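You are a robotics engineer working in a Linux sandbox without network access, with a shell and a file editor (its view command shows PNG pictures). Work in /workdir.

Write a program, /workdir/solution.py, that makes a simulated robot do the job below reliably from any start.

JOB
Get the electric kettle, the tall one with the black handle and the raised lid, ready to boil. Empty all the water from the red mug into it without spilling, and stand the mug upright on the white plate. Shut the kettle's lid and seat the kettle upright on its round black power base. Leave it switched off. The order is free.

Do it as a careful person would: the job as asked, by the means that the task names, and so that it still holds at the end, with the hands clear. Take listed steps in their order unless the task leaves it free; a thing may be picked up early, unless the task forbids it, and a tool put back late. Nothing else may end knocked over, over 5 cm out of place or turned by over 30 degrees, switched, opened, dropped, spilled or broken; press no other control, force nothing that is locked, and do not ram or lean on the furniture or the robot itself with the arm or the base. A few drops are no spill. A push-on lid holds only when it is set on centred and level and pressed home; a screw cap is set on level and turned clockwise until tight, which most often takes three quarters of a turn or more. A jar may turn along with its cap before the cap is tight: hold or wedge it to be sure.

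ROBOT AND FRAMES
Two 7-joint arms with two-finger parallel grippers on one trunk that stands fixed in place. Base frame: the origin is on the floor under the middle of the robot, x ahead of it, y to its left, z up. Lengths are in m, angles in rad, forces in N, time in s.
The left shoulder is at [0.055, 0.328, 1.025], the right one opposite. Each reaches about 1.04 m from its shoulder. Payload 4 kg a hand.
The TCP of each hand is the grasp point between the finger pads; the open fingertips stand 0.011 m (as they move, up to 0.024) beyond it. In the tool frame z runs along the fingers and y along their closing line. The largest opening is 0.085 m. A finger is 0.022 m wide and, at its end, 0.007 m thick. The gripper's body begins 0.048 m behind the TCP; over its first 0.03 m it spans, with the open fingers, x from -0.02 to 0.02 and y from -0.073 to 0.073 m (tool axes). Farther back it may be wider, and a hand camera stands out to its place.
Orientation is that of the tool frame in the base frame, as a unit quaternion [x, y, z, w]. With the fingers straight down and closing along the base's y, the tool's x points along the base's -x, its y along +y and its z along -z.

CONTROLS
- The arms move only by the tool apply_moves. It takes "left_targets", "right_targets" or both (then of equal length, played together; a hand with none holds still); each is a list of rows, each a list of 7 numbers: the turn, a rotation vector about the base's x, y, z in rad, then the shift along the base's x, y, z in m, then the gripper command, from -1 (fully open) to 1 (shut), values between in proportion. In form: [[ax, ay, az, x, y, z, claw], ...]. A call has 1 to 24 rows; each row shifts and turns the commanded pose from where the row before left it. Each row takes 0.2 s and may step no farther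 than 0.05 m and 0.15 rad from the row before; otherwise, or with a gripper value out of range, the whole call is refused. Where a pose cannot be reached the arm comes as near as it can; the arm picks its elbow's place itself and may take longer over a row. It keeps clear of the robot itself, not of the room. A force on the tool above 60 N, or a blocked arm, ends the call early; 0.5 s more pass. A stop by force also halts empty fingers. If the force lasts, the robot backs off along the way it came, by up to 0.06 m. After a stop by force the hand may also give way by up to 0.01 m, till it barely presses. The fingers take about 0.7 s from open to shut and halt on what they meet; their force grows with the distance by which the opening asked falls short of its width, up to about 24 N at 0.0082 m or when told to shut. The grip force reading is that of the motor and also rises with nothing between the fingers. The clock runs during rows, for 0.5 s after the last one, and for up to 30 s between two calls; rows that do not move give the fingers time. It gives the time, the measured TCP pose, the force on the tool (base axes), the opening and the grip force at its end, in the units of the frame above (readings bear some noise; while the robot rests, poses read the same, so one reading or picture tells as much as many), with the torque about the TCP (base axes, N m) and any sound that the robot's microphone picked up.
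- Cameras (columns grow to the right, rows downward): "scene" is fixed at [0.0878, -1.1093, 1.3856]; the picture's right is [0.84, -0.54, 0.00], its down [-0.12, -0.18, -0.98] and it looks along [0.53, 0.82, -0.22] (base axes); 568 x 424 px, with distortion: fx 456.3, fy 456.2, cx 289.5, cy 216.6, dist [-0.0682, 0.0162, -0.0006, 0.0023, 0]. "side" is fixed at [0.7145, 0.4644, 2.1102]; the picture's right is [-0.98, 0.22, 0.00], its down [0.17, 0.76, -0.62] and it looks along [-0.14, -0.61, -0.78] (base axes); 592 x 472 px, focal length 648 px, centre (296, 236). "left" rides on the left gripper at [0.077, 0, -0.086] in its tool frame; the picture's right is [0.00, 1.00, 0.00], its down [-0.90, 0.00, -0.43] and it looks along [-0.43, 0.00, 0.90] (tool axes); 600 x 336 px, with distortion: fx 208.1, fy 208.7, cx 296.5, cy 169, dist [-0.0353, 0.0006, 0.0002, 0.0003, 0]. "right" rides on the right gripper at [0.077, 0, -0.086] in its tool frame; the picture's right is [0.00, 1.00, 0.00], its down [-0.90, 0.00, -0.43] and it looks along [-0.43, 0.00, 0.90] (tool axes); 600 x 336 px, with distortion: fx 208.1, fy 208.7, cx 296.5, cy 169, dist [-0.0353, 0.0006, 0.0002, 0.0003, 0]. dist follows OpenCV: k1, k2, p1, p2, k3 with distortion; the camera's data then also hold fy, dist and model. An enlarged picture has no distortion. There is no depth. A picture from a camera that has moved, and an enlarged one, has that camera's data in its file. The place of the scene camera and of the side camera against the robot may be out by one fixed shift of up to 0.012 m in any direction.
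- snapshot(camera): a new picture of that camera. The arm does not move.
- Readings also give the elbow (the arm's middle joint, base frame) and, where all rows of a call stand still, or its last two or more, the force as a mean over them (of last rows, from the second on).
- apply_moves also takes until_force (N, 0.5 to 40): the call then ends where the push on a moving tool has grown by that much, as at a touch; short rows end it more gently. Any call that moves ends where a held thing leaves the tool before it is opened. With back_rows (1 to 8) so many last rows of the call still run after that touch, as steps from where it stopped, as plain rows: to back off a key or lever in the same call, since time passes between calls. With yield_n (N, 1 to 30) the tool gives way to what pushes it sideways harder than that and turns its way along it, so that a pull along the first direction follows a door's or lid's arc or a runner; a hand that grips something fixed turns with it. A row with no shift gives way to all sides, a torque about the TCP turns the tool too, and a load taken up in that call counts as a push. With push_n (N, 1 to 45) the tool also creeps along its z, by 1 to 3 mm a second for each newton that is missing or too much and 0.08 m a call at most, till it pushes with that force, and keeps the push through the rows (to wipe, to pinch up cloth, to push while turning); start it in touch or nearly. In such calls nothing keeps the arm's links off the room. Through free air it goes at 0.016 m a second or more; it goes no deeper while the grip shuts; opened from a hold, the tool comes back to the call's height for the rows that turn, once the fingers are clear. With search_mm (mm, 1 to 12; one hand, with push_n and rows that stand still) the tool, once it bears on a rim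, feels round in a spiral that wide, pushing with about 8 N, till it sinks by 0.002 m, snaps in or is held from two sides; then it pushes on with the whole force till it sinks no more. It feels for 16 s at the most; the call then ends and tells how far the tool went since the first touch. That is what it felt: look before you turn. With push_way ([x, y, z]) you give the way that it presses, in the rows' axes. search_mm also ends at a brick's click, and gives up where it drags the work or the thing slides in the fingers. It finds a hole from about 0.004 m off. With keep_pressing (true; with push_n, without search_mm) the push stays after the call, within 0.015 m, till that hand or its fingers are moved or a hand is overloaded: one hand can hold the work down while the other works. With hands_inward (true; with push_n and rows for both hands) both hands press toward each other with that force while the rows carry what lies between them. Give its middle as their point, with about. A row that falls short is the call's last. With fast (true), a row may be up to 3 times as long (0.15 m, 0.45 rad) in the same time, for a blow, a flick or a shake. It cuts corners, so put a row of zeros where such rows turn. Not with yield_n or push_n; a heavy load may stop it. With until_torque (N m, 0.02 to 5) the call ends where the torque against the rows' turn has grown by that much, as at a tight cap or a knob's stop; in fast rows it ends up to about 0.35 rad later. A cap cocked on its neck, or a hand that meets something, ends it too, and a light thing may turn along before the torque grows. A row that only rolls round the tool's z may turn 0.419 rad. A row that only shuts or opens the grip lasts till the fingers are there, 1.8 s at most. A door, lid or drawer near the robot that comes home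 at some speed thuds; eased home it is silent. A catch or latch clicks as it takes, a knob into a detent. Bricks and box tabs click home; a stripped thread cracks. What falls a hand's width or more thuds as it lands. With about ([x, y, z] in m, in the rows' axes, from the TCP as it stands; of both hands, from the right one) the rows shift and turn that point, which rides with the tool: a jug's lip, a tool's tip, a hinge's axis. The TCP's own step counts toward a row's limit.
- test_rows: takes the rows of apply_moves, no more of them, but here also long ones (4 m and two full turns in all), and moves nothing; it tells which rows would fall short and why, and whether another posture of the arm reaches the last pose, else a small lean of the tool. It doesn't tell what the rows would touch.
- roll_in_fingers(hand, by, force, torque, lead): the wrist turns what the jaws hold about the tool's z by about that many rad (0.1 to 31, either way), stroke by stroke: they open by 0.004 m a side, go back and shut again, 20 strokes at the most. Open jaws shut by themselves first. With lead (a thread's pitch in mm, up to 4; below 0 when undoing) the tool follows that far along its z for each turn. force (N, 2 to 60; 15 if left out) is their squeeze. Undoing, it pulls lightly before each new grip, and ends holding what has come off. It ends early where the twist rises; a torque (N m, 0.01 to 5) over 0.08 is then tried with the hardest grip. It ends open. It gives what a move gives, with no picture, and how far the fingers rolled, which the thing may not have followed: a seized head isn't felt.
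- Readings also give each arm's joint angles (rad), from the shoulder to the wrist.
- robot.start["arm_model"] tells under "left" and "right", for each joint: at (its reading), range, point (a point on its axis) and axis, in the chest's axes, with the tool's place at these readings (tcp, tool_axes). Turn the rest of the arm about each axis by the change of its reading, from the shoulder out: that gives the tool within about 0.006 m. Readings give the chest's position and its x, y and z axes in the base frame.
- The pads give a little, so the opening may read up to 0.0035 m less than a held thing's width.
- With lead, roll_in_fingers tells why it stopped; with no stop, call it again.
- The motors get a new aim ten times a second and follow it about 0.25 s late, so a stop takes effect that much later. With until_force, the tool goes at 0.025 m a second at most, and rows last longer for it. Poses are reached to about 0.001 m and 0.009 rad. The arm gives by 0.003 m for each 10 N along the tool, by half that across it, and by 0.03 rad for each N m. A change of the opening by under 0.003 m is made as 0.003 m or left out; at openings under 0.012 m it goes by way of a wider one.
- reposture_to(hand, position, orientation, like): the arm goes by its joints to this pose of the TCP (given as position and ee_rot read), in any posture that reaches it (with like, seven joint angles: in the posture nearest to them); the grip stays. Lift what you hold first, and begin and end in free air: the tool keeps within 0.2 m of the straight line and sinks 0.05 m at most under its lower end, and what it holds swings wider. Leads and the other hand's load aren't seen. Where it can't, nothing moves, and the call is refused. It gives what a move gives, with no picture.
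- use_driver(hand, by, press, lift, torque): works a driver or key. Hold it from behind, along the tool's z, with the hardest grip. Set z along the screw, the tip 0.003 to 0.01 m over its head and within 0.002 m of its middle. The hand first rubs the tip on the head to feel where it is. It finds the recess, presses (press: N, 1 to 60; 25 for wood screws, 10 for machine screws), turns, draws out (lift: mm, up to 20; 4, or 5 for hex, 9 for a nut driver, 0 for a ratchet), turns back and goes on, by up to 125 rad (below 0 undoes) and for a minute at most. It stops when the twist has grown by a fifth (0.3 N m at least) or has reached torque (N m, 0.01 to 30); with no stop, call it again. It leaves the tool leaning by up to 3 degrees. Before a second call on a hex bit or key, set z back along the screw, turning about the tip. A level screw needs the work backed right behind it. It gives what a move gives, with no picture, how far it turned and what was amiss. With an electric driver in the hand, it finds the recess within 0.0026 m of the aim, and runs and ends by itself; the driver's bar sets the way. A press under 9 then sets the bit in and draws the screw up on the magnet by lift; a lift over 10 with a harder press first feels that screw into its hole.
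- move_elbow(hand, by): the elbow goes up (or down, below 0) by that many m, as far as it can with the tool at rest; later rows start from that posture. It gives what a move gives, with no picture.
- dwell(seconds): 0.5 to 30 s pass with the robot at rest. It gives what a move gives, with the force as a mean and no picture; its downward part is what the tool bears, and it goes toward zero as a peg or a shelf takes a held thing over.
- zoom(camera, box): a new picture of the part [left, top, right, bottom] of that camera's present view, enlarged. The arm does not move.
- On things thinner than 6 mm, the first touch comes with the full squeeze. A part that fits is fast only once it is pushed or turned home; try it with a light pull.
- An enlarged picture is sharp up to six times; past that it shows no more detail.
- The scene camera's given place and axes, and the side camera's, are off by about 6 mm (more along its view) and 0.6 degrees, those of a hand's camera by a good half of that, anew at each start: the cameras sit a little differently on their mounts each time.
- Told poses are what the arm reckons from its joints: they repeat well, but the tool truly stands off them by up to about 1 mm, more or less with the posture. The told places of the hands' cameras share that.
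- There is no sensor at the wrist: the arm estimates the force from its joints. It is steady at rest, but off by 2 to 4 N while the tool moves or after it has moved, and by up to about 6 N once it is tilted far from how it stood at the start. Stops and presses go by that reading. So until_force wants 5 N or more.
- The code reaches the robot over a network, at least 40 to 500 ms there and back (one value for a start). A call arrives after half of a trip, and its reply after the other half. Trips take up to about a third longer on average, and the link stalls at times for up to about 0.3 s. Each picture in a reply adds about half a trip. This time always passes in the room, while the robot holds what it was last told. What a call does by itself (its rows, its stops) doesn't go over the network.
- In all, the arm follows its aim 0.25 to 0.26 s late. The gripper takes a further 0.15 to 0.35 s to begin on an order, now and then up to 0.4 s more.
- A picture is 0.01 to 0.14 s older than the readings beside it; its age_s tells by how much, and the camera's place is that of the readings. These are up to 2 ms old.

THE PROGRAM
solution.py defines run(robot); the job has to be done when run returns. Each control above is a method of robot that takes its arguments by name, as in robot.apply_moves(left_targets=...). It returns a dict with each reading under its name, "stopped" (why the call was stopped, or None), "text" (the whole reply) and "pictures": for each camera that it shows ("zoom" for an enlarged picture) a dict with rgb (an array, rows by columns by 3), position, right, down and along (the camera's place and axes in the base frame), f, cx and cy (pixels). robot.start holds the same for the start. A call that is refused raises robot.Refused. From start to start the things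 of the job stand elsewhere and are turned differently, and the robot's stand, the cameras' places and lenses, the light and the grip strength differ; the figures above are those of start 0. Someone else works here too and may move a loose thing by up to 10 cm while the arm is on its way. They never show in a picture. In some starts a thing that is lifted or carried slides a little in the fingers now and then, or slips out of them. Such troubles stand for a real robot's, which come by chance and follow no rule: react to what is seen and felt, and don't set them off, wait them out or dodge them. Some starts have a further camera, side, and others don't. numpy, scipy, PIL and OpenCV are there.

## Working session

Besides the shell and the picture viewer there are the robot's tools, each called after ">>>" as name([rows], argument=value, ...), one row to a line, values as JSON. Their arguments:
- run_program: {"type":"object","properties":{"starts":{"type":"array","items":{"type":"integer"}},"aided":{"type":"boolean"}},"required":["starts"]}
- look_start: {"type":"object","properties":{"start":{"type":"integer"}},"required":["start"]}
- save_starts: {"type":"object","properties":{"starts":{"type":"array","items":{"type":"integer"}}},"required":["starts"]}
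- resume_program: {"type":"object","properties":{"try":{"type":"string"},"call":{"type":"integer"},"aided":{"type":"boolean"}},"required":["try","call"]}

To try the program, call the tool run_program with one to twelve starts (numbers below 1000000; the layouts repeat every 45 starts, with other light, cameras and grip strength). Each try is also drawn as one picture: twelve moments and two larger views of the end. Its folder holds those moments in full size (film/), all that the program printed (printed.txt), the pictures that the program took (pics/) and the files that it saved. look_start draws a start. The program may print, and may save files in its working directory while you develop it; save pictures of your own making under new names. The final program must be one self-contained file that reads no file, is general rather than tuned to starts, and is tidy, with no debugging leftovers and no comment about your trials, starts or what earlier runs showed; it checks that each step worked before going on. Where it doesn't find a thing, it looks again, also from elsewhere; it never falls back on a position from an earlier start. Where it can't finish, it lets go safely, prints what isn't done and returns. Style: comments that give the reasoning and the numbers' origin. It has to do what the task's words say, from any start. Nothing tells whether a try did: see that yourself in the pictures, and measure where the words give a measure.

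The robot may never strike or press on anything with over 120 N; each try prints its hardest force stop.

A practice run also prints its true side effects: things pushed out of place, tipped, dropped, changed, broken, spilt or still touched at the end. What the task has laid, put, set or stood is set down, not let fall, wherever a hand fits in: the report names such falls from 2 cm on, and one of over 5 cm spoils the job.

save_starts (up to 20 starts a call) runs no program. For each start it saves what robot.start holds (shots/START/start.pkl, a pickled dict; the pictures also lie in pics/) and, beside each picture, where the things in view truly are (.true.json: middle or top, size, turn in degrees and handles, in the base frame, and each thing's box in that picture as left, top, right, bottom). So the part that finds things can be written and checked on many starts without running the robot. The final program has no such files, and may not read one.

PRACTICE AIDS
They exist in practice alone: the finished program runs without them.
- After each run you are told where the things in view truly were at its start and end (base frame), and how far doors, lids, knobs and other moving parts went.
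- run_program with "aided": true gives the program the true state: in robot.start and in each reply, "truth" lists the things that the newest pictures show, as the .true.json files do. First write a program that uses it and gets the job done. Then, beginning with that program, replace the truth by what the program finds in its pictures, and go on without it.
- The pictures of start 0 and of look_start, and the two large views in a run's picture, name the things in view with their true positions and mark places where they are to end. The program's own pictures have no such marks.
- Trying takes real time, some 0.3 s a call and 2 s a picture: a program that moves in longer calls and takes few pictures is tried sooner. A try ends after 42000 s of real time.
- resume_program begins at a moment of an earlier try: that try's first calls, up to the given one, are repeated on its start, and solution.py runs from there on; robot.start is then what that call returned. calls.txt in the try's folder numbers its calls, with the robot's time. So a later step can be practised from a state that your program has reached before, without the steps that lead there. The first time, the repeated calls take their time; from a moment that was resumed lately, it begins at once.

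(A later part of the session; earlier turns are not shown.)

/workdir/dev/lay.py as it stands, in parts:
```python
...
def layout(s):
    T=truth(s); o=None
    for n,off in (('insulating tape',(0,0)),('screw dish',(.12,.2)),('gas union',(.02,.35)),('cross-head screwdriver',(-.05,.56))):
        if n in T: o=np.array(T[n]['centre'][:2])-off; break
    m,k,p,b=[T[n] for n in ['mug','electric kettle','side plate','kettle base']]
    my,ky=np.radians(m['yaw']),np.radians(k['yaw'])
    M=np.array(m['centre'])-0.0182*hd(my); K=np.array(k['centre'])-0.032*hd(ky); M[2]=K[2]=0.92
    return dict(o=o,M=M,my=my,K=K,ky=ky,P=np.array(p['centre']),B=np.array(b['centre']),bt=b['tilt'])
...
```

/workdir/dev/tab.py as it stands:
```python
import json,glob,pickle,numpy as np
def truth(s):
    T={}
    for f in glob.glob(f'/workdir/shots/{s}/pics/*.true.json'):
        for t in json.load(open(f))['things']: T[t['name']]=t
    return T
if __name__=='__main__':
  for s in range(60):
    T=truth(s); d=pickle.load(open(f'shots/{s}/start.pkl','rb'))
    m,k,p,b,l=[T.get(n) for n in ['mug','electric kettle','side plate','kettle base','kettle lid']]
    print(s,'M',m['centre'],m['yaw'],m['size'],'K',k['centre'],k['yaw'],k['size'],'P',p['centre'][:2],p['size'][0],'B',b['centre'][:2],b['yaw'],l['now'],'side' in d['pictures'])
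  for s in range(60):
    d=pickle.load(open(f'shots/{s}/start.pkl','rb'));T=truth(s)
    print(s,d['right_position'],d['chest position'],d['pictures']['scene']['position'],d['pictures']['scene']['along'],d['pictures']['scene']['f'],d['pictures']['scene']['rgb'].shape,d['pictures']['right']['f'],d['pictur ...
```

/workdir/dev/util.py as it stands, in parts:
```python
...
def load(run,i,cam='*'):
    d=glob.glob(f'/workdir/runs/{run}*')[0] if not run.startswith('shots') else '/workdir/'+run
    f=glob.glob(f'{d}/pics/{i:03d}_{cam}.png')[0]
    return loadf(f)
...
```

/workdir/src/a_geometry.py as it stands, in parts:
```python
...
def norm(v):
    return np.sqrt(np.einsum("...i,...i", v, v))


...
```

```bash
cd /workdir && cat dev/x1.py dev/wrap.py dev/mock.py dev/mk.sh dev/show.py
```

```text
# ======== experiment 1
POURS = {(.57, .01): (.33, .015), (.64, 0.): (.33, -.012), (.64, -.02): (.6, 0.), (.55, .01): (.33, .025), (.55, -.11): (.6, .015), (.53, -.13): (.2, .02)}
HOLDS = {(.57, -.07, 124): (40, 10, 0), (.67, .03, 138): (50, 10, 45), (.66, -.02, 113): (0, 10, 0), (.6, .02, 159): (40, 25, 30), (.65, .09, -96): (40, 10, 45), (.59, .02, -105): (25, 10, 0)}
PK = {(.57, .01): 153, (.64, 0.): 162, (.64, -.02): 140, (.55, .01): -7, (.55, -.11): -16, (.53, -.13): 39}
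def tpose(name):
    T = SPY.T; t = T[NAMES[name]]; c, yaw = np.array(t['centre']), t['yaw'] * DEG
    return standing(c - np.array(MID[name])[0] * heading(yaw) - MID[name][2] * UP, yaw)
def elbow_swing(arm):
    P = arm.chain.forward(arm.angles[None])[1][0]; e = unit(P[5] - P[1]); a = unit(np.cross(UP, e)); u = np.cross(e, a)
    return np.arctan2((P[3] - P[1]) @ a, (P[3] - P[1]) @ u) / DEG
def torques(ch, q, com, W):
    tool, P, A = ch.forward(q)
    z = tool[:, :3, 2]; W6 = P[:, 5]; u = unit(P[:, 3] - P[:, 1]); f = unit(P[:, 5] - P[:, 3])
    ms = [(1,1.1636,P[:,1]+.0996*u),(2,1.1636,P[:,1]+.328*u),(3,.93,P[:,3]+.0755*f),(4,.678,P[:,3]+.272*f),(5,.678,W6+.0455*z),(6,.5,W6+.136*z),(6,1.0,W6+.22*z),(6,W/9.81,com)]
    t = np.zeros((len(q), 7))
    for j in range(7):
        for k, m, c in ms:
            if k >= j: t[:, j] += np.einsum('ni,ni->n', A[:, j], np.cross(c - P[:, j], [0, 0, -9.81 * m]))
    return t
def kettle_test(job, phi, pitch, swing):
    arm, k = job.right, job.kettle
    for t in job.things: t.pose = tpose(t.name)
    job.post(job.left)
    side = -1 if yaw_of(k.pose) > 0 else 1
    grip = backed(aimed([.1135, 0, .146 - .0003 * (pitch - 10) if phi else .172], side * 92 * DEG, pitch * DEG), .003) @ pose(turn=[0, 0, side * phi * DEG])
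    g = (.026 + .022 * np.sin(phi * DEG)) / np.cos(phi * DEG); gap = min(g + (.016 if phi else .02), .081)
    grasp = k.pose @ grip; ready = backed(grasp, .08); high = shifted(ready, .15 * UP)
    q, e = arm.chain.solve(arm.chain.seeds(high[None]), high, 60, side * swing * DEG); q = q[np.argmin(np.abs(q[:, 6]) + 1000 * e)]
    say('variant', phi, pitch, swing, 'gap', g, gap, 'q', q, e)
    say('repost', arm.reposture(q, high), arm.angles, 'swing %.0f' % elbow_swing(arm))
    arm.set_gap(gap); arm.move(ready); say('ready', arm.angles, 'swing %.0f' % elbow_swing(arm))
    say(arm.move(grasp, step=.005, until_force=9), 'swing %.0f' % elbow_swing(arm))
    hold = inverse(grip)
    def show(what, pics=('left',)):
        for c in job.eyes.cameras:
            if c.name in pics: c.close_up(apply(arm.pose @ hold, np.array([[0, 0, 0], [.12, 0, .22], [-.06, 0, .22]])), .04)
        t = SPY.T['electric kettle']; f = arm.pose @ hold; com = apply(f, np.array([[.01, 0, .08]]))
        say(what, 'gap %.4f' % arm.gap, 'F', arm.force.round(1), *(['tilt', t['tilt'], 'dyaw %.0f' % (wrap(t['yaw'] * DEG - yaw_of(f)) / DEG), 'off', (np.array(t['centre']) - apply(f, np.array([MID['kettle']]))[0]) * 1000] if pics else []),
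            'd %.3f z %.3f' % (norm((origin(f) - arm.chain.shoulder)[:2]), origin(f)[2]), 'sw %.0f' % elbow_swing(arm), 'tq', torques(arm.chain, arm.angles[None], com, 14.5)[0, [1, 3, 4, 5]].round(1), 'q', arm.angles.round(2))
    show('in', ('left', 'right', 'side')); arm.set_gap(0); show('shut')
    arm.move(shifted(grasp, .04 * UP), step=.005); show('lifted', ('left', 'right', 'side'))
    arm.move(shifted(grasp, .13 * UP), step=.012); show('high')
    base = arm.pose; f = base @ hold
    for a in (15, -15):
        arm.move(turned(base, origin(base), a * DEG * f[:3, 0]), turn=.06); show('roll %d' % a)
    arm.move(base, turn=.06); show('back')
    S = arm.chain.shoulder; az = -12 * DEG
    def at(d): return standing(S * [1, 1, 0] + d * heading(az) + (COUNTER + .13) * UP, az - side * 128 * DEG) @ grip
    say(arm.move(at(.72), step=.02, turn=.07)); show('at .72')
    def out(d):
        while d < .93:
            d += .025; stopped = arm.move(at(d), step=.012); show('out %.3f' % d, ())
            if stopped: break
        return d
    d = out(.72); show('end', ('left', 'side'))
    arm.move(at(d - .1), step=.012); show('in', ())
    try:
        arm.read(job.right.robot.move_elbow(hand='right', by=-.07)); show('elbow', ())
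    except SPY.Refused: pass
    out(d - .1); show('end', ('left', 'side'))
def pour_test(job, rate, early):
    say('variant', rate, early)
    Planner.EARLY = early
    job.find(); arm, mug = job.right, job.mug
    job.eyes.cameras = [c for c in job.eyes.cameras if c.name != 'right']
    grasps = job.planner.by_handle(mug)
    job.take(job.planner.fetch(arm, grasps, job.planner.pours, mug.sagged(mug.SAG)), grasps); job.lift(arm)
    for _ in range(3):
        try: tilting = job.convey(arm, job.planner.pours, job.kettle); break
        except Retry: pass
    upright = mug.carried(mug.pose)
    job.carry(arm, tilting[:2], turn=.06)
    rows = arm.rows(tilting[2:] @ inverse(arm.hold), .04, rate * .2); say('rows', len(rows))
    arm.play(rows[:24]); job.eyes.look(mug)
    if rows[24:]: arm.play(rows[24:])
    arm.rest(1.5)
    arm.move(np.concatenate([tilting[::-1], upright[None]]) @ inverse(arm.hold), step=0.02, turn=0.09)
    job.eyes.close_ups(mug, job.eyes.trusted(), .01)
    for c in job.eyes.trusted(): c.close_up(job.kettle.place + circle(.16, 0, 8), .02)
def work(job, steps):
    for arm in job.arms: arm.move(raised(arm, arm.pose), step=0.04)
    K = tpose('kettle')
    for key, v in HOLDS.items():
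        if norm(origin(K)[:2] - key[:2]) < .012 and abs(yaw_of(K) / DEG - key[2]) < 2: return kettle_test(job, *v)
    for key, v in POURS.items():
        if norm(origin(K)[:2] - key[:2]) < .012 and abs(yaw_of(K) / DEG - PK[key]) < 2: return pour_test(job, *v)
Job.work = work


# ======== dev only
import pickle, sys, traceback, time as _time
NAMES = {'mug': 'mug', 'kettle': 'electric kettle', 'plate': 'side plate', 'power base': 'kettle base'}
MID = {'mug': [.0182, 0, .0475], 'kettle': [.032, 0, .111], 'plate': [0, 0, .01], 'power base': [0, 0, .0115]}
np.set_printoptions(precision=3, suppress=True, linewidth=200)
class Spy:
    def __init__(s, robot):
        s.r = robot; s.start = robot.start; s.Refused = robot.Refused; s.T = {}; s.n = 0; s.t = 0; s.pics = 0; s.fresh = set(); s.lines = []
        s.take(robot.start, 'start')
    def take(s, r, name):
        s.t = r.get('time', s.t)
        for t in r.get('truth', []): s.T[t['name']] = t; s.fresh.add(t['name'])
        if name not in ('zoom', 'snapshot', 'start'):
            for l in r['text'].split('\n'):
                if l and not l.startswith(('time', 'left_', 'right_', 'chest', 'truth', 'right joints', 'left joints')) and 'would reach' not in l and 'every row' not in l and 'as much as was asked' not in l:
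                    say('    >', name[:4], l[:170])
        return r
    def __getattr__(s, name):
        def call(**k):
            s.n += 1; s.pics += name in ('zoom', 'snapshot')
            try: return s.take(getattr(s.r, name)(**k), name)
            except s.Refused as e: say('    REFUSED', name, str(e)[:150]); raise
        return call
SPY = JOB = None; LOG = []; VIEWS = {}
def say(*a): print('%5.0f [%d/%d]' % (SPY.t, SPY.n, SPY.pics) if SPY else '', *a, flush=True)
def err(t):
    T = SPY.T.get(NAMES[t.name])
    if T is None or t.pose is None: return ''
    d = (apply(t.pose, np.array([MID[t.name]]))[0] - T['centre']) * 1000
    return 'e(%.0f %.0f %.0f)' % tuple(d) + (' y%.0f/%.0f' % (yaw_of(t.pose) / DEG, T['yaw']) if t.HANDLE is not None else '') + ' t%.0f/%d' % (tilt_of(t.pose) / DEG, T['tilt']) + ('' if NAMES[t.name] in SPY.fresh else ' old')
def state():
    return dict(things={t.name: t.pose for t in JOB.things}, lid=JOB.kettle.lid, errors={c.name: c.error for c in JOB.eyes.cameras},
                arms={a.side: (a.pose, a.angles, a.gap, a.load and a.load.name, a.hold) for a in JOB.arms})
_vinit = View.__init__
def vinit(s, camera, picture, blockers):
    _vinit(s, camera, picture, blockers); s.number = SPY.pics
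    if len(blockers): VIEWS[SPY.pics] = (camera.name, blockers.astype(np.float32))
View.__init__ = vinit
_agree = agreement; LAST = [0, 0]
def agreement(scans):
    LAST[:] = _agree(scans); return tuple(LAST)
def logged(name):
    f = getattr(Eyes, name)
    def g(s, *a, **k):
        e = dict(what=name, thing=a[0].name if a and isinstance(a[0], Thing) else None, first=SPY.pics + 1, before=state(), call=SPY.n); SPY.fresh = set(); c = _time.process_time()
        out = f(s, *a, **k)
        e.update(last=SPY.pics, after=state(), out=out, T={k: v for k, v in SPY.T.items() if 'kettle' in k or k in NAMES.values()}); LOG.append(e)
        if e['thing']:
            held = [x for x in JOB.arms if x.load is a[0]]
            extra = ' HELD gap%.4f F%s' % (held[0].gap, held[0].force.round(0)) if held else ''
            say('  ', name, a[0].name, 'ok' if out else 'NOT SEEN', 'a%.2f/%d' % tuple(LAST), err(a[0]), extra, '%.1fs' % (_time.process_time() - c), '#%d' % (len(LOG) - 1))
        elif name == 'lid_raised': say('   lid', out, SPY.T.get('kettle lid', {}).get('now'), '#%d' % (len(LOG) - 1))
        elif name == 'calibrate': say('   trusted', [c.name for c in s.trusted()])
        return out
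    setattr(Eyes, name, g)
for n in ('look', 'identify', 'lid_raised', 'glance', 'calibrate'): logged(n)
def told(name):
    f = getattr(Job, name)
    def g(s, *a, **k):
        say(name, *[x.name if isinstance(x, Thing) else x.side if isinstance(x, Arm) else '' for x in a], *(['F', a[0].force.round(0), 'gap', a[0].gap] if a and isinstance(a[0], Arm) else []))
        if name == 'begin' and a[0]:
            p = a[0][0]; z = p.paths[1][-1][:3, 2]; say('   plan %s cost %.1f az %.0f pitch %.0f' % (p.arm.side, p.cost, bearing(z) / DEG, np.arcsin(-z[2]) / DEG))
        out = f(s, *a, **k)
        if name == 'stands_on': o = inverse(a[1].seat()) @ a[0].pose; say('   on seat', origin(o), 'tilt %.1f' % (tilt_of(o) / DEG), out)
        if name == 'convey':
            say('   end pose: tilt %.0f yaw %.0f' % (tilt_of(out[-1]) / DEG, yaw_of(out[0]) / DEG), origin(out[-1]) - a[2].place, 'q', a[0].angles.round(1))
        return out
    setattr(Job, name, g)
for n in ('find', 'empty_mug', 'place_mug', 'shut_lid', 'seat_kettle', 'swivel', 'begin', 'lift', 'convey', 'set_down', 'release', 'put_back', 'stands_on'):
    _name = n; told(n); getattr(Job, n).__name__ = n
_rinit = Retry.__init__
Retry.__init__ = lambda s, m: (say('RETRY', m, JOB.right.force.round(0), JOB.right.gap), _rinit(s, m))[1]
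_jinit = Job.__init__
def jinit(s, robot):
    global JOB; JOB = s; _jinit(s, robot)
Job.__init__ = jinit
_run = run
def run(robot):
    global SPY
    real = sys.stdout; sys.stdout = open('out.txt', 'w')
    try:
        SPY = Spy(robot); _run(SPY)
    except Exception: traceback.print_exc(file=sys.stdout)
    finally:
        say('end'); pickle.dump((LOG, VIEWS), open('log.pkl', 'wb')); sys.stdout.close(); sys.stdout = real
import sys,pickle,time,glob,os,traceback
os.environ.setdefault('OMP_NUM_THREADS','1'); os.environ.setdefault('OPENBLAS_NUM_THREADS','1')
sys.path.insert(0,'/workdir/dev')
exec(compile(''.join(open(f).read() for f in sorted(glob.glob('/workdir/src/*.py'))),'/workdir/solution.py','exec'))
from lay import layout
np.set_printoptions(precision=3,suppress=True,linewidth=170)
class Refused(Exception): pass
class Mock:
    Refused=Refused
    def __init__(s,n,seed=0,jit=0,move=False):
        s.start=pickle.load(open(f'/workdir/shots/{n}/start.pkl','rb')); s.rng=np.random.default_rng(seed*100+n); L=layout(n)
        s.T=m,k,p,b=Mug(),Kettle(),Plate(),Base(); s.m,s.k,s.p,s.b=s.T
        m.pose=standing(L['M'],L['my']+(s.rng.uniform(-3.2,3.2) if jit else 0)); k.pose=standing(L['K'],L['ky']+(s.rng.uniform(-3.2,3.2) if jit else 0)); p.pose=standing([*L['P'][:2],.92]); b.pose=standing([*L['B'][:2],.92])
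        if jit:
            while s.clash(m) or s.clash(k): m.pose=standing(L['M'],s.rng.uniform(-3.2,3.2)); k.pose=standing(L['K'],s.rng.uniform(-3.2,3.2))
        s.A={x:Arm(s,x) for x in('right','left')}; s.t=0; s.log=[]; s.held={}; s.press=0; s.latched=False; s.poured=0; s.hits={}; s.move=move; s.calls=0; s.rep=0; s.L=L
    def clash(s,t,room=.004):
        h=placed_spheres(t.hull(),t.pose) if t.HANDLE is not None else spheres(t.place+circle(t.RADIUS-.005,.01,24),.005)
        return any((o.distance(h[:,:3])-h[:,3]).min()<room for o in s.T if o is not t)
    def reply(s,text='',stopped=None):
        r=dict(text=text,stopped=stopped,time=s.t); s.calls+=1
        for x,a in s.A.items():
            r.update({x+'_position':origin(a.pose),x+'_ee_rot':Rotation.from_matrix(a.pose[:3,:3]).as_quat(),x+'_joint angles':a.angles,x+'_ft_force':[0,0,s.press],x+'_finger_gap':a.gap})
        return r
    def floor(s,t):
        for d in (s.p,s.b):
            if norm((t.place-d.place)[:2])<d.RADIUS-.02: return origin(d.seat())[2]
        return COUNTER
    def check(s,x):
        a=s.A[x]; h=a.hull(); ld=s.held.get(x)
        for t in s.T:
            if ld and ld[0] is t: continue
            d=(t.distance(h[:,:3])-h[:,3]).min()
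            if d<-.002 and not (t is s.k and a.gap<.002): s.hit('hand-'+t.name,d)
            if ld:
                g=placed_spheres(ld[0].hull(),ld[0].pose); d=(t.distance(g[:,:3])-g[:,3]).min()
                if d<-.001 and not (t in(s.p,s.b) and s.floor(ld[0])>COUNTER): s.hit(ld[0].name+'-'+t.name,d)
    def hit(s,w,d): w=w+'@'+s.stage; s.hits[w]=min(s.hits.get(w,0),round(d*1000))
    def disturb(s):
        t=s.T[s.rng.integers(4)]
        if any(h[0] is t for h in s.held.values()) or (t is s.p and s.floor(s.m)>COUNTER) or (t is s.b and s.floor(s.k)>COUNTER): return
        old=t.pose; o=s.L['o']
        for _ in range(50):
            t.pose=shifted(old,s.rng.uniform(.04,.1)*heading(s.rng.uniform(0,6.3)))
            if not s.clash(t,.01) and o[0]-.15+t.RADIUS*.8<t.place[0]<o[0]+.44-t.RADIUS and s.floor(t)==(COUNTER if t.HANDLE is not None else s.floor(t)) and all((t.distance(a.hull()[:,:3])-a.hull()[:,3]).min()>.05 for a in s.A.values()):
                s.move=False; s.log.append('MOVED '+t.name); return
        t.pose=old
    def apply_moves(s,until_force=None,**k):
        (key,rows),=k.items(); x=key.split('_')[0]; a=s.A[x]; cmd=a.pose; text=''; s.t+=.7; assert 1<=len(rows)<=24
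        if s.move and s.t>25 and s.rng.random()<.06: s.disturb()
        for r in rows:
            r=np.array(r); assert norm(r[:3])<=.15 and norm(r[3:6])<=.05,r
            s.t+=max(.2,norm(r[3:6])/.025 if until_force else 0); new=shifted(turned(cmd,origin(cmd),r[:3]),r[3:6]); gap=(1-r[6])/2*OPEN
            tip=apply(new,np.array([[0,0,fingertip(0)]]))[0]
            if a.gap<.002 and s.k.lid>.5 and s.k.distance(tip[None])[0]<.004 and tip[2]>1.15: s.k.lid=3*DEG
            knob=apply(s.k.pose@s.k.lid_frame(),Kettle.KNOB[None])[0]
            if a.gap<.002 and s.k.lid<.5 and norm((tip-knob)[:2])<.015 and tip[2]<knob[2]+.004 and r[5]<0:
                if until_force: return s.reply('','force')
                s.press+=4
                if s.press>20 and not s.latched: s.latched=True; text+='\nheard: click'; s.k.lid=0
                continue
            if r[5]>0: s.press=0
            cmd=new; q,e=a.chain.solve(a.angles[None],cmd,8); a.angles=q[0]; a.pose=cmd if e[0]<.004 else a.chain.forward(q)[0][0]
            if x not in s.held and gap<a.gap-.003 and gap<.001:
                for t in (s.m,s.k):
                    if to_polyline(apply(inverse(t.pose),origin(a.pose)[None]),t.HANDLE)[0]<.014: s.held[x]=[t,inverse(a.pose)@t.pose,s.rng.uniform(3,20 if t is s.m else 10)*DEG,0]; a.gap=t.WIDTH
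                if x not in s.held and norm((origin(a.pose)-s.m.place)[:2])<.01 and a.pose[2,3]<1.02: s.held[x]=[s.m,inverse(a.pose)@s.m.pose,0,0]; a.gap=.078
            if x in s.held and gap>a.gap:
                t=s.held.pop(x)[0]; fall=t.bottom(t.pose)-s.floor(t)
                if fall>.004 or tilt_of(t.pose)>.1: s.log.append('FALL %s %.3f %.0f'%(t.name,fall,tilt_of(t.pose)/DEG))
                t.pose=standing([*t.place[:2],s.floor(t)],yaw_of(t.pose))
            if x not in s.held: a.gap=gap
            else:
                H=s.held[x]; t=H[0]
                def at(sag):
                    f=a.pose@H[1]; return turned(f,origin(a.pose),-sag*f[:3,1])
                while H[3]<H[2] and t.bottom(at(H[3]+.005))>s.floor(t): H[3]+=.005
                while H[3]>0 and t.bottom(at(H[3]))<s.floor(t) and tilt_of(at(H[3]-.005))<tilt_of(at(H[3])): H[3]-=.005
                t.pose=at(H[3])
                if t is s.m:
                    lip=apply(t.pose,circle(.039,.095,36)); lip=lip[lip[:,2].argmin()]; over=norm((lip-s.k.place)[:2])
                    if tilt_of(t.pose)>max(s.poured,25*DEG):
                        s.poured=tilt_of(t.pose)
                        if over>.035: s.log.append('SPILL %.3f %.0f'%(over,s.poured/DEG))
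                if t.bottom(t.pose)<s.floor(t)-.002:
                    if until_force: return s.reply('','force')
                    s.hit('floor',t.bottom(t.pose)-s.floor(t))
            s.check(x)
        return s.reply(text)
    def dwell(s,seconds): s.t+=seconds; return s.reply()
    def test_rows(s,**k):
        (key,rows),=k.items(); a=s.A[key.split('_')[0]]; cmd=a.pose; P=[]; assert len(rows)<=24
        for r in rows: cmd=shifted(turned(cmd,origin(cmd),r[:3]),r[3:6]); P.append(cmd)
        q=a.angles[None]
        for g in P:
            q,e=a.chain.solve(q,g,12)
            if e[0]>.004: return s.reply('would fall short')
        return s.reply()
    def reposture_to(s,hand,position,orientation,like):
        a=s.A[hand]; g=pose(position,Rotation.from_quat(orientation).as_rotvec()); q,e=a.chain.solve(np.array(like)[None],g,30); s.t+=8; s.rep+=1
        if e[0]>.004: raise Refused()
        a.angles,a.pose=q[0],g; return s.reply()
class Eyes:
    def __init__(s,robot,arms,things): s.r,s.arms,s.things=robot,arms,things; s.hands={a:a for a in arms}
    def hunt(s,t): pass
    def glance(s,c): s.r.t+=3
    def calibrate(s): s.r.t+=8
    def identify(s,t): return s.look(t)
    def peek(s,t): s.look(t)
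    def look(s,t,spin=False):
        T=s.r.T[s.things.index(t)]; t.pose=shifted(T.pose,s.r.rng.normal(size=3)*[.0007,.0007,0]); s.r.t+=1.5
        for a in s.arms:
            if a.load is t: a.hold=inverse(a.pose)@t.pose
        return True
    def lid_raised(s): s.things[1].lid=Kettle.RAISED if s.r.k.lid>.5 else 0; return s.things[1].lid>0
def wrapped(cls,name,r):
    f=getattr(cls,name)
    def g(s,*a,**k):
        old=R.stage; R.stage=name
        if name=='swivel': y=yaw_of(a[0].pose)
        try:
            out=f(s,*a,**k)
            if name=='swivel': R.log.append('%s:%s %d>%d'%(a[1][0].arm.side[0],a[0].name[:3],y/DEG,yaw_of(a[0].pose)/DEG))
            if name=='arranged': R.log.append('c%.1f'%out[0].cost if out else 'c-')
            return out
        finally: R.stage=old
    setattr(cls,name,g)
for n in ('swivel','arranged','take','lift','convey','set_down','release','withdraw','travel','empty_mug','shut_lid','put_back'): wrapped(Job,n,None)
_init=Retry.__init__
Retry.__init__=lambda s,m:(R.log.append('RETRY(%s)'%m),_init(s,m))[1]
if __name__=='__main__':
  seed=int(sys.argv[2]) if len(sys.argv)>2 else 0
  for n in eval(sys.argv[1]):
    R=Mock(n,seed,jit=seed>0,move=seed>1); R.stage=''; t0=time.time(); my,ky=yaw_of(R.m.pose)/DEG,yaw_of(R.k.pose)/DEG
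    import io,contextlib; o=io.StringIO()
    try:
        with contextlib.redirect_stdout(o): run(R)
    except Exception: print(traceback.format_exc()[-700:])
    ok=R.latched and R.poured>100*DEG and norm((R.m.place-R.p.place)[:2])<.03 and norm((R.k.place-R.b.place)[:2])<.008
    print('%2d %s m%d k%d t%.0f+%.0f rep%d'%(n,'ok ' if ok else 'BAD',my,ky,R.t,time.time()-t0,R.rep),' '.join(R.log),R.hits or '','' if ok else o.getvalue().strip(),flush=True)
#!/bin/bash
cd /workdir; dev/build.sh
(timeout 560 python3 dev/mock.py "$1[::2]" $2 > v/o1.txt 2>&1 & timeout 560 python3 dev/mock.py "$1[1::2]" $2 > v/o2.txt 2>&1; wait); cat v/o1.txt v/o2.txt | cut -c1-${3:-420}
import sys,re,glob
# usage: show.py RUN [from_time] [to_time] [all]
f=glob.glob(f'/workdir/runs/{sys.argv[1]}/out.txt')[0]; a=float(sys.argv[2]) if len(sys.argv)>2 else 0; b=float(sys.argv[3]) if len(sys.argv)>3 else 1e9; mode=sys.argv[4] if len(sys.argv)>4 else ''
for l in open(f):
    l=l.rstrip(); m=re.match(r' *(\d+) \[',l)
    if m and not a<=int(m.group(1))<=b: continue
    e=re.search(r'e\((\S+) (\S+) (\S+)\)',l)
    if mode!='all' and e and ' ok ' in l and max(abs(float(x)) for x in e.groups())<4 and not ('HELD' in l and mode=='held'): continue
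    if mode!='all' and re.search(r'\] (begin|stands_on|find|convey)',l): continue
    l=re.sub(r' +',' ',l).replace('; the commanded pose is now the measured one','').replace('look ','').replace('HELD ','').replace('stopped in row','row'); l=re.sub(r' \d+\.\ds',"",l)
    print(l[:140])
```

```bash
cd /workdir && cat dev/lay.py && python3 - <<'E'
import sys; sys.path.insert(0,'dev')
from lay import layout
import numpy as np
S=np.array([.055,-.328]); SL=np.array([.055,.328])
for n in range(45):
    L=layout(n); B=np.array(L['B'][:2]); K=np.array(L['K'][:2]); M=np.array(L['M'][:2]); P=np.array(L['P'][:2])
    f=lambda p:'(%.2f %.2f) d%.3f az%4.0f'%(*p,np.linalg.norm(p-S),np.degrees(np.arctan2(*(p-S)[::-1])))
    print(n,'B',f(B),'K',f(K),'ky%4.0f'%np.degrees(L['ky']),'M',f(M),'P',f(P))
E
ls runs | tail -20
```

```text
import sys; sys.path.insert(0,'/workdir/dev')
from tab import truth
import numpy as np
def hd(a): return np.array([np.cos(a),np.sin(a),0])
def layout(s):
    T=truth(s); o=None
    for n,off in (('insulating tape',(0,0)),('screw dish',(.12,.2)),('gas union',(.02,.35)),('cross-head screwdriver',(-.05,.56))):
        if n in T: o=np.array(T[n]['centre'][:2])-off; break
    m,k,p,b=[T[n] for n in ['mug','electric kettle','side plate','kettle base']]
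    my,ky=np.radians(m['yaw']),np.radians(k['yaw'])
    M=np.array(m['centre'])-0.0182*hd(my); K=np.array(k['centre'])-0.032*hd(ky); M[2]=K[2]=0.92
    return dict(o=o,M=M,my=my,K=K,ky=ky,P=np.array(p['centre']),B=np.array(b['centre']),bt=b['tilt'])
if __name__=='__main__':
  import cv2
  im=np.full((1000,1400,3),255,np.uint8)
  def uv(p): return (int(500-p[1]*900),int(550-p[0]*900))
  for s in range(45):
    L=layout(s); o=L['o']
    f=lambda v:'(%5.2f %5.2f)'%tuple(v[:2])
    print(s,'o',f(o),'M',f(L['M']),int(np.degrees(L['my'])),'K',f(L['K']),int(np.degrees(L['ky'])),'P',f(L['P']),'B',f(L['B']),L['bt'])
    for n,c,r in (('M',(0,0,255),.039),('K',(0,160,0),.066),('P',(255,0,0),.1),('B',(0,0,0),.078)):
        cv2.circle(im,uv(L[n][:2]-o),int(r*900),c,1); cv2.putText(im,str(s),uv(L[n][:2]-o),0,0.4,c,1)
  cv2.line(im,uv((.44,.5)),uv((.44,-1)),(0,0,0),2); cv2.line(im,uv((-.15,.5)),uv((-.15,-1)),(0,0,0),2)
  cv2.circle(im,uv((.13,-.85)),6,(255,0,255),-1); cv2.circle(im,uv((.35,-.17)),90,(255,0,255),2)
  cv2.imwrite('/workdir/v/a.png',im[100:800,500:])
0 B (0.83 -0.57) d0.809 az -17 K (0.66 -0.08) d0.653 az  22 ky-170 M (0.51 -0.27) d0.455 az   7 P (0.57 -0.51) d0.545 az -20
1 B (0.71 -0.41) d0.663 az  -7 K (0.57 -0.03) d0.596 az  30 ky-167 M (0.48 -0.20) d0.447 az  17 P (0.51 -0.39) d0.460 az  -7
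2 B (0.68 -0.61) d0.688 az -25 K (0.57 0.01) d0.611 az  33 ky 153 M (0.53 -0.17) d0.498 az  19 P (0.56 -0.47) d0.528 az -16
3 B (0.76 -0.49) d0.722 az -13 K (0.64 -0.00) d0.669 az  29 ky 162 M (0.47 -0.21) d0.434 az  16 P (0.50 -0.47) d0.463 az -18
4 B (0.79 -0.35) d0.738 az  -1 K (0.55 -0.06) d0.562 az  28 ky  23 M (0.57 -0.23) d0.524 az  11 P (0.57 -0.56) d0.562 az -24
5 B (0.94 -0.39) d0.886 az  -4 K (0.61 0.03) d0.662 az  33 ky  80 M (0.62 -0.14) d0.592 az  18 P (0.64 -0.39) d0.585 az  -6
6 B (0.77 -0.61) d0.767 az -22 K (0.57 -0.05) d0.581 az  28 ky  20 M (0.53 -0.27) d0.481 az   7 P (0.53 -0.46) d0.496 az -15
7 B (0.73 -0.36) d0.679 az  -3 K (0.58 -0.12) d0.568 az  21 ky  73 M (0.47 -0.39) d0.416 az  -9 P (0.52 -0.62) d0.555 az -32
8 B (0.76 -0.83) d0.868 az -36 K (0.48 -0.26) d0.431 az  10 ky   5 M (0.47 -0.46) d0.436 az -17 P (0.44 -0.73) d0.557 az -47
9 B (0.80 -0.38) d0.750 az  -4 K (0.59 0.02) d0.636 az  33 ky-105 M (0.50 -0.26) d0.448 az   8 P (0.56 -0.51) d0.533 az -20
10 B (0.79 -0.52) d0.758 az -15 K (0.60 -0.03) d0.623 az  29 ky  14 M (0.50 -0.19) d0.468 az  17 P (0.55 -0.50) d0.525 az -19
11 B (0.84 -0.33) d0.785 az  -0 K (0.66 -0.02) d0.676 az  27 ky 113 M (0.51 -0.19) d0.478 az  16 P (0.55 -0.47) d0.516 az -16
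12 B (0.81 -0.52) d0.776 az -14 K (0.60 0.02) d0.646 az  32 ky 159 M (0.52 -0.21) d0.478 az  15 P (0.56 -0.48) d0.527 az -17
13 B (0.71 -0.39) d0.659 az  -5 K (0.55 -0.00) d0.596 az  33 ky -94 M (0.53 -0.24) d0.484 az  10 P (0.51 -0.52) d0.498 az -23
14 B (0.93 -0.56) d0.907 az -15 K (0.56 -0.01) d0.599 az  32 ky 159 M (0.55 -0.24) d0.497 az  10 P (0.60 -0.44) d0.560 az -12
15 B (0.77 -0.33) d0.710 az  -0 K (0.62 -0.02) d0.645 az  28 ky 123 M (0.44 -0.25) d0.398 az  12 P (0.48 -0.48) d0.446 az -19
16 B (0.80 -0.53) d0.767 az -15 K (0.57 -0.07) d0.579 az  26 ky 124 M (0.56 -0.28) d0.505 az   6 P (0.55 -0.46) d0.510 az -15
17 B (0.83 -0.56) d0.805 az -17 K (0.64 -0.02) d0.662 az  28 ky 140 M (0.52 -0.23) d0.472 az  11 P (0.56 -0.49) d0.536 az -18
18 B (0.84 -0.25) d0.790 az   6 K (0.62 -0.02) d0.638 az  29 ky   9 M (0.59 -0.27) d0.537 az   6 P (0.71 -0.49) d0.674 az -14
19 B (0.88 -0.63) d0.878 az -20 K (0.58 -0.05) d0.588 az  28 ky -45 M (0.53 -0.29) d0.473 az   5 P (0.55 -0.52) d0.530 az -21
20 B (0.77 -0.38) d0.721 az  -4 K (0.55 0.01) d0.601 az  35 ky  -7 M (0.56 -0.30) d0.508 az   4 P (0.58 -0.53) d0.562 az -21
21 B (0.91 -0.60) d0.894 az -18 K (0.59 -0.00) d0.629 az  31 ky -83 M (0.50 -0.31) d0.448 az   2 P (0.57 -0.55) d0.558 az -24
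22 B (0.89 -0.39) d0.839 az  -4 K (0.64 0.02) d0.677 az  31 ky  78 M (0.67 -0.17) d0.629 az  14 P (0.62 -0.34) d0.567 az  -1
23 B (0.81 -0.40) d0.764 az  -6 K (0.62 -0.01) d0.651 az  29 ky-107 M (0.54 -0.38) d0.490 az  -6 P (0.65 -0.60) d0.651 az -24
24 B (0.80 -0.62) d0.799 az -22 K (0.59 -0.08) d0.586 az  25 ky  29 M (0.47 -0.28) d0.421 az   7 P (0.51 -0.58) d0.521 az -29
25 B (0.79 -0.51) d0.752 az -14 K (0.60 0.01) d0.641 az  31 ky -88 M (0.46 -0.03) d0.503 az  36 P (0.52 -0.49) d0.494 az -19
26 B (0.76 -0.55) d0.740 az -17 K (0.58 0.04) d0.642 az  35 ky -87 M (0.49 -0.23) d0.443 az  12 P (0.50 -0.49) d0.476 az -20
27 B (0.72 -0.47) d0.681 az -12 K (0.62 0.01) d0.658 az  31 ky 172 M (0.49 -0.22) d0.448 az  15 P (0.52 -0.52) d0.498 az -22
28 B (0.91 -0.50) d0.872 az -12 K (0.66 0.03) d0.701 az  31 ky  74 M (0.58 -0.17) d0.553 az  17 P (0.65 -0.36) d0.593 az  -3
29 B (0.80 -0.49) d0.759 az -12 K (0.55 -0.11) d0.540 az  24 ky -16 M (0.50 -0.36) d0.447 az  -5 P (0.55 -0.64) d0.588 az -32
30 B (0.89 -0.44) d0.838 az  -8 K (0.64 0.07) d0.708 az  34 ky -10 M (0.68 -0.12) d0.653 az  18 P (0.64 -0.41) d0.588 az  -8
31 B (0.90 -0.37) d0.844 az  -3 K (0.65 0.09) d0.722 az  35 ky -96 M (0.60 -0.19) d0.564 az  14 P (0.65 -0.40) d0.597 az  -6
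32 B (0.79 -0.50) d0.759 az -13 K (0.57 -0.09) d0.566 az  24 ky-174 M (0.53 -0.23) d0.485 az  12 P (0.57 -0.43) d0.522 az -11
33 B (0.79 -0.55) d0.765 az -17 K (0.62 0.03) d0.672 az  32 ky-173 M (0.45 -0.20) d0.419 az  18 P (0.50 -0.51) d0.481 az -22
34 B (0.93 -0.38) d0.878 az  -3 K (0.67 0.03) d0.715 az  30 ky 138 M (0.64 -0.19) d0.597 az  14 P (0.64 -0.49) d0.604 az -16
35 B (0.83 -0.54) d0.805 az -15 K (0.56 -0.09) d0.562 az  25 ky  88 M (0.53 -0.26) d0.476 az   8 P (0.55 -0.46) d0.515 az -14
36 B (0.82 -0.45) d0.780 az  -9 K (0.65 0.07) d0.719 az  34 ky-120 M (0.66 -0.19) d0.624 az  12 P (0.68 -0.48) d0.644 az -13
37 B (0.90 -0.47) d0.853 az -10 K (0.57 -0.22) d0.530 az  12 ky  96 M (0.71 -0.21) d0.665 az  10 P (0.61 -0.66) d0.646 az -30
38 B (0.72 -0.26) d0.669 az   6 K (0.59 -0.01) d0.626 az  31 ky-101 M (0.48 -0.28) d0.426 az   6 P (0.61 -0.58) d0.615 az -24
39 B (0.76 -0.33) d0.701 az   0 K (0.58 0.02) d0.630 az  34 ky -90 M (0.46 -0.07) d0.476 az  32 P (0.51 -0.33) d0.454 az   0
40 B (0.88 -0.36) d0.828 az  -2 K (0.62 0.04) d0.673 az  33 ky -24 M (0.62 -0.14) d0.596 az  18 P (0.65 -0.39) d0.597 az  -6
41 B (0.94 -0.31) d0.882 az   1 K (0.67 0.02) d0.705 az  29 ky-180 M (0.60 -0.16) d0.571 az  17 P (0.65 -0.37) d0.600 az  -4
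42 B (0.74 -0.58) d0.736 az -20 K (0.53 -0.13) d0.518 az  23 ky  39 M (0.51 -0.33) d0.451 az   0 P (0.52 -0.52) d0.503 az -22
43 B (0.84 -0.54) d0.816 az -15 K (0.61 -0.04) d0.624 az  28 ky 166 M (0.55 -0.23) d0.501 az  12 P (0.56 -0.50) d0.535 az -19
44 B (0.79 -0.52) d0.758 az -15 K (0.63 -0.08) d0.627 az  24 ky  47 M (0.53 -0.23) d0.485 az  12 P (0.55 -0.44) d0.507 az -13
022_start2
022_start20
022_start27
022_start30
022_start36
022_start4
022_start5
022_start7
023_start11
023_start12
023_start16
023_start17
023_start2
023_start20
023_start29
023_start3
023_start31
023_start34
023_start42
023_start9
```

```bash
cd /workdir && for s in 9 31; do echo == $s; cut -c1-230 runs/023_start$s/out.txt | grep -v '    >' | head -40; done; python3 - <<'E'
import pickle,numpy as np
np.set_printoptions(precision=3,suppress=True,linewidth=150)
s=pickle.load(open('/workdir/shots/0/start.pkl','rb'))
for k,v in s['arm_model']['right'].items(): print(k,np.array(v))
E
```

```text
== 9
   17 [3/0] variant 25 10 0 gap 0.03894659437243475 0.05494659437243475 q [-1.118 -0.334 -2.017  1.887 -1.819 -0.984  0.717] [0. 0.]
   26 [4/0] repost True [-1.065 -0.377 -1.923  1.888 -1.855 -0.93   0.731] swing 27
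   30 [6/0] ready [-1.353 -0.606 -2.244  2.122 -1.632 -0.848  0.147] swing 28
   34 [7/0] None swing 32
   34 [10/3] in gap 0.0552 F [-0.4 -1.8  1.2] tilt 0 dyaw -0 off [-0.444 -0.856  0.632] d 0.628 z 0.919 sw 32 tq [-18.5  11.4  -0.9   6.8] q [-1.57 -0.69 -2.21  2.07 -1.4  -0.69 -0.02]
   36 [12/4] shut gap 0.0377 F [-1.8 -3.1  0.5] tilt 1 dyaw 1 off [-0.578  0.571  3.589] d 0.625 z 0.915 sw 32 tq [-18.4  11.3  -1.    6.8] q [-1.57 -0.7  -2.21  2.07 -1.41 -0.68  0.02]
   40 [16/7] lifted gap 0.0377 F [ -0.3  -1.9 -14.9] tilt 4 dyaw 1 off [-1.077  0.541  3.359] d 0.631 z 0.964 sw 30 tq [-17.2  13.2  -1.6   6.2] q [-1.53 -0.59 -2.18  2.04 -1.46 -0.7   0.11]
   43 [18/8] high gap 0.0377 F [ -1.   -2.8 -14.7] tilt 3 dyaw 1 off [-1.244  0.914  3.254] d 0.628 z 1.051 sw 24 tq [-14.8  16.4  -3.6   3.9] q [-1.47 -0.4  -2.15  1.9  -1.66 -0.78  0.56]
   45 [20/9] roll 15 gap 0.0379 F [  1.8  -3.4 -12.2] tilt 8 dyaw 11 off [-19.346   3.849  -0.578] d 0.653 z 1.056 sw 32 tq [-16.2  13.5  -1.9   7. ] q [-1.47 -0.6  -2.1   2.02 -1.33 -0.88  0.07]
   49 [22/10] roll -15 gap 0.0379 F [  0.7  -2.9 -14.4] tilt 7 dyaw -13 off [22.447 -8.192 -0.621] d 0.604 z 1.056 sw 17 tq [-15.7  17.9  -3.9  -0.5] q [-1.58 -0.28 -2.26  1.71 -2.11 -0.8   1.09]
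   51 [24/11] back gap 0.0379 F [ -0.4  -2.8 -13.8] tilt 2 dyaw 0 off [-0.837  0.387  2.023] d 0.630 z 1.051 sw 25 tq [-14.6  16.3  -3.5   3.9] q [-1.45 -0.42 -2.12  1.89 -1.67 -0.76  0.56]
   58 [26/11] None
   58 [27/12] at .72 gap 0.0379 F [ -0.9  -2.2 -13.5] tilt 2 dyaw -1 off [ 0.316 -0.903  1.47 ] d 0.719 z 1.050 sw 37 tq [-20.3  17.1  -0.2   4.7] q [-2.43 -0.6  -1.98  1.74 -1.52 -0.28  0.42]
   60 [28/12] out 0.745 gap 0.0379 F [ -0.9  -1.7 -12.5] d 0.746 z 1.051 sw 38 tq [-22.5  16.9  -0.2   4.6] q [-2.49 -0.64 -2.01  1.67 -1.55 -0.27  0.44]
   62 [29/12] out 0.770 gap 0.0379 F [ -1.4  -0.7 -14. ] d 0.769 z 1.050 sw 37 tq [-24.8  17.1  -0.4   3.8] q [-2.57 -0.66 -2.09  1.58 -1.67 -0.29  0.58]
   65 [30/12] out 0.795 gap 0.0379 F [ -0.7  -0.5 -14. ] d 0.795 z 1.050 sw 36 tq [-27.3  17.4  -0.8   3. ] q [-2.65 -0.68 -2.18  1.49 -1.77 -0.32  0.69]
   66 [31/12] out 0.820 gap 0.0379 F [ -1.5  -2.1 -13.6] d 0.820 z 1.049 sw 34 tq [-29.6  17.7  -1.1   2.4] q [-2.73 -0.71 -2.26  1.4  -1.85 -0.35  0.79]
   69 [32/12] out 0.845 gap 0.0379 F [ -1.2  -2.5 -12.2] d 0.846 z 1.049 sw 33 tq [-31.8  17.9  -1.4   1.8] q [-2.8  -0.74 -2.33  1.3  -1.91 -0.38  0.87]
   71 [33/12] out 0.870 gap 0.0379 F [ -1.4  -2.1 -13.2] d 0.870 z 1.050 sw 30 tq [-34.   18.4  -1.7   0.9] q [-2.88 -0.77 -2.43  1.2  -1.99 -0.42  0.98]
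   73 [34/12] out 0.895 gap 0.0379 F [ -0.6  -2.3 -11.9] d 0.896 z 1.029 sw 29 tq [-36.4  18.4  -2.    0.4] q [-2.94 -0.83 -2.5   1.08 -2.04 -0.46  1.06]
   74 [35/12] out 0.920 gap 0.0341 F [-0.2 -1.4 -8.8] d 0.893 z 0.909 sw 34 tq [-37.9  16.5  -1.8   1.1] q [-2.94 -1.   -2.45  1.08 -2.1  -0.42  1.07]
   74 [37/14] end gap 0.0341 F [-0.2 -1.4 -8.8] tilt 0 dyaw -2 off [6.649 1.836 8.581] d 0.893 z 0.909 sw 34 tq [-37.9  16.5  -1.8   1.1] q [-2.94 -1.   -2.45  1.08 -2.1  -0.42  1.07]
   79 [38/14] in gap 0.0367 F [  0.2  -1.4 -11.9] d 0.820 z 1.051 sw 37 tq [-29.4  17.2  -1.    1.7] q [-2.7  -0.74 -2.19  1.38 -1.97 -0.33  0.88]
   82 [39/14] elbow gap 0.0367 F [ -0.2  -2.2 -13. ] d 0.821 z 1.052 sw 55 tq [-28.2  14.3   0.2  -3.8] q [-2.58 -0.89 -1.85  1.38 -2.93 -0.18  1.64]
   84 [40/14] out 0.845 gap 0.0367 F [  0.   -2.1 -12.7] d 0.843 z 1.049 sw 53 tq [-30.1  14.7   0.1  -2.9] q [-2.65 -0.89 -1.93  1.31 -2.77 -0.2   1.49]
   86 [41/14] out 0.870 gap 0.0367 F [  0.1  -2.4 -13.4] d 0.871 z 1.049 sw 50 tq [-32.6  15.3  -0.5  -2.4] q [-2.74 -0.9  -2.04  1.19 -2.68 -0.27  1.43]
   88 [42/14] out 0.895 gap 0.0367 F [ -0.3  -2.9 -13.5] d 0.895 z 1.050 sw 48 tq [-34.8  15.6  -0.9  -2.6] q [-2.81 -0.92 -2.1   1.07 -2.68 -0.33  1.45]
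   90 [43/14] out 0.920 gap 0.0343 F [-1.3 -4.8 -8.9] d 0.914 z 0.912 sw 49 tq [-38.4  13.8  -1.4  -1.6] q [-2.88 -1.11 -2.18  0.96 -2.66 -0.37  1.44]
   90 [45/16] end gap 0.0343 F [-1.3 -4.8 -8.9] tilt 0 dyaw 1 off [2.728 3.049 4.646] d 0.914 z 0.912 sw 49 tq [-38.4  13.8  -1.4  -1.6] q [-2.88 -1.11 -2.18  0.96 -2.66 -0.37  1.44]
Done: mug emptied and on the plate, lid shut, kettle on its base.
   90 [45/16] end
== 31
   10 [4/0] variant 40 10 45 gap 0.0524007814085394 0.06840078140853939 q [-1.245 -0.551 -1.793  1.788 -1.926 -0.473  0.551] [0. 0.]
   19 [5/0] repost True [-1.243 -0.55  -1.792  1.794 -1.902 -0.469  0.531] swing 39
   22 [7/0] ready [-1.504 -0.686 -2.196  2.016 -1.318 -0.623 -0.286] swing 33
   27 [8/0] None swing 34
   27 [11/3] in gap 0.0683 F [-2.9  0.5 -2.6] tilt 0 dyaw 0 off [-0.226 -0.41  -1.582] d 0.725 z 0.922 sw 34 tq [-23.8  13.1   0.1   7.2] q [-1.73 -0.76 -2.24  1.89 -1.14 -0.54 -0.42]
   29 [13/4] shut gap 0.0497 F [-3.8 -3.  -1.9] tilt 2 dyaw -0 off [-0.066  0.769  4.688] d 0.720 z 0.915 sw 35 tq [-23.6  13.    0.1   7.2] q [-1.72 -0.77 -2.23  1.9  -1.14 -0.53 -0.39]
   33 [17/7] lifted gap 0.0491 F [ -1.   -0.1 -16.4] tilt 6 dyaw 1 off [-0.288  1.498  4.375] d 0.730 z 0.966 sw 35 tq [-22.7  14.5  -0.2   6.8] q [-1.68 -0.71 -2.16  1.85 -1.24 -0.47 -0.29]
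   36 [19/8] high gap 0.0491 F [  0.   -0.6 -17.9] tilt 4 dyaw 1 off [-0.292  1.692  5.045] d 0.726 z 1.050 sw 32 tq [-20.7  17.3  -1.4   4.2] q [-1.63 -0.55 -2.12  1.74 -1.58 -0.45  0.24]
   39 [21/9] roll 15 gap 0.0489 F [ -0.5  -0.2 -15.7] tilt 10 dyaw 13 off [-19.567   1.426   0.871] d 0.755 z 1.056 sw 39 tq [-21.8  14.5  -0.1   7.7] q [-1.62 -0.73 -2.07  1.85 -1.08 -0.66 -0.41]
   43 [23/10] roll -15 gap 0.0467 F [ -1.    0.  -16.8] tilt 9 dyaw -19 off [31.01  -4.718 -1.104] d 0.698 z 1.054 sw 19 tq [-23.7  18.9  -2.5  -1.7] q [-1.89 -0.39 -2.46  1.54 -2.2  -0.59  1.02]
   46 [25/11] back gap 0.0473 F [ -1.   -0.6 -16.8] tilt 6 dyaw -1 off [0.781 2.192 1.535] d 0.727 z 1.052 sw 37 tq [-20.1  16.8  -0.9   4.4] q [-1.57 -0.61 -1.99  1.74 -1.61 -0.38  0.22]
   54 [27/11] None
   54 [28/12] at .72 gap 0.0467 F [  0.    1.2 -16.5] tilt 7 dyaw -3 off [ 4.109 -0.69  -1.806] d 0.718 z 1.049 sw 44 tq [-18.9  16.3   0.6   5.6] q [-2.36 -0.66 -1.82  1.78 -1.42 -0.18  0.01]
   56 [29/12] out 0.745 gap 0.0467 F [ -2.3  -0.1 -18.1] d 0.745 z 1.050 sw 44 tq [-21.2  16.3   0.4   5. ] q [-2.43 -0.69 -1.88  1.7  -1.54 -0.18  0.13]
   58 [30/12] out 0.770 gap 0.0467 F [ -2.1  -0.5 -16.9] d 0.770 z 1.050 sw 41 tq [-23.6  16.6   0.    4. ] q [-2.52 -0.69 -1.99  1.62 -1.68 -0.22  0.28]
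   60 [31/12] out 0.795 gap 0.0467 F [ -3.3  -1.4 -16.9] d 0.795 z 1.050 sw 39 tq [-26.1  17.   -0.4   3.2] q [-2.61 -0.7  -2.1   1.53 -1.77 -0.27  0.4 ]
   62 [32/12] out 0.820 gap 0.0467 F [ -1.4  -0.4 -17.7] d 0.821 z 1.050 sw 37 tq [-28.4  17.2  -0.6   2.8] q [-2.68 -0.72 -2.17  1.44 -1.83 -0.29  0.46]
   64 [33/12] out 0.845 gap 0.0467 F [ -3.    0.3 -15.5] d 0.845 z 1.050 sw 34 tq [-30.9  17.8  -1.1   1.9] q [-2.77 -0.73 -2.29  1.34 -1.91 -0.35  0.59]
   66 [34/12] out 0.870 gap 0.0467 F [ -2.3   0.6 -16.3] d 0.870 z 1.050 sw 32 tq [-33.   18.1  -1.5   1.3] q [-2.84 -0.76 -2.36  1.24 -1.97 -0.38  0.67]
   69 [35/12] out 0.895 gap 0.0467 F [ -0.9  -0.8 -16. ] d 0.895 z 1.046 sw 30 tq [-35.3  18.4  -1.9   0.5] q [-2.92 -0.8  -2.46  1.13 -2.04 -0.44  0.78]
   71 [36/12] out 0.920 gap 0.0448 F [ -0.9   1.1 -10.6] d 0.915 z 0.914 sw 34 tq [-38.6  16.7  -1.9   0.7] q [-2.96 -1.01 -2.46  1.02 -2.13 -0.44  0.84]
   71 [38/14] end gap 0.0448 F [ -0.9   1.1 -10.6] tilt 2 dyaw -5 off [ 7.904 -0.853  4.116] d 0.915 z 0.914 sw 34 tq [-38.6  16.7  -1.9   0.7] q [-2.96 -1.01 -2.46  1.02 -2.13 -0.44  0.84]
   77 [39/14] in gap 0.0435 F [ -0.8   0.6 -16.9] d 0.817 z 1.042 sw 40 tq [-28.2  16.7  -0.5   2. ] q [-2.66 -0.75 -2.11  1.44 -1.97 -0.26  0.59]
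   79 [40/14] elbow gap 0.0435 F [ -1.    0.2 -16.7] d 0.819 z 1.043 sw 54 tq [-27.5  14.5   0.4  -3.1] q [-2.58 -0.87 -1.86  1.43 -2.81 -0.14  1.28]
   81 [41/14] out 0.845 gap 0.0435 F [ -1.6   0.7 -17.4] d 0.843 z 1.049 sw 52 tq [-29.4  14.9   0.2  -2.6] q [-2.65 -0.87 -1.93  1.35 -2.71 -0.17  1.19]
   83 [42/14] out 0.870 gap 0.0435 F [ -1.7   0.7 -15.7] d 0.871 z 1.050 sw 51 tq [-31.6  14.9  -0.2  -2.5] q [-2.71 -0.9  -1.98  1.24 -2.71 -0.22  1.18]
   85 [43/14] out 0.895 gap 0.0435 F [ -1.7   0.9 -16.7] d 0.894 z 1.050 sw 48 tq [-34.   15.5  -0.6  -2.8] q [-2.79 -0.9  -2.08  1.12 -2.71 -0.3   1.22]
   87 [44/14] out 0.920 gap 0.0435 F [ -1.6  -1.1 -15.6] d 0.921 z 1.038 sw 48 tq [-36.3  15.4  -1.1  -2.8] q [-2.85 -0.96 -2.13  1.   -2.72 -0.36  1.22]
   88 [45/14] out 0.945 gap 0.0424 F [ -0.2   2.  -12.4] d 0.923 z 0.912 sw 51 tq [-38.3  13.2  -1.5  -1.8] q [-2.87 -1.13 -2.14  0.95 -2.73 -0.39  1.22]
   88 [47/16] end gap 0.0424 F [ -0.2   2.  -12.4] tilt 3 dyaw -0 off [4.037 5.286 5.976] d 0.923 z 0.912 sw 51 tq [-38.3  13.2  -1.5  -1.8] q [-2.87 -1.13 -2.14  0.95 -2.73 -0.39  1.22]
Done: mug emptied and on the plate, lid shut, kettle on its base.
   88 [47/16] end
at [ 1.409 -0.129  1.295  1.622  0.124  1.556  3.023]
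range [[-3.054  3.054]
 [-2.199  2.199]
 [-3.054  3.054]
 [ 0.035  2.531]
 [-3.054  3.054]
 [-2.042  2.042]
 [-3.054  3.054]]
point [[ 0.06  -0.33  -0.128]
 [ 0.065 -0.331  0.   ]
 [ 0.067 -0.358  0.209]
 [ 0.062 -0.379  0.418]
 [ 0.268 -0.348  0.415]
 [ 0.373 -0.335  0.414]
 [ 0.373 -0.335  0.246]]
axis [[ 0.     0.     1.   ]
 [-0.987  0.161  0.   ]
 [ 0.021  0.127 -0.992]
 [-0.115  0.986  0.123]
 [-0.993 -0.118  0.016]
 [-0.118  0.993  0.   ]
 [ 0.001  0.     1.   ]]
slides [False False False False False False False]
tcp [ 0.373 -0.335  0.104]
tool_axes [[-1.     0.     0.001]
 [ 0.     1.    -0.   ]
 [-0.001 -0.    -1.   ]]
```

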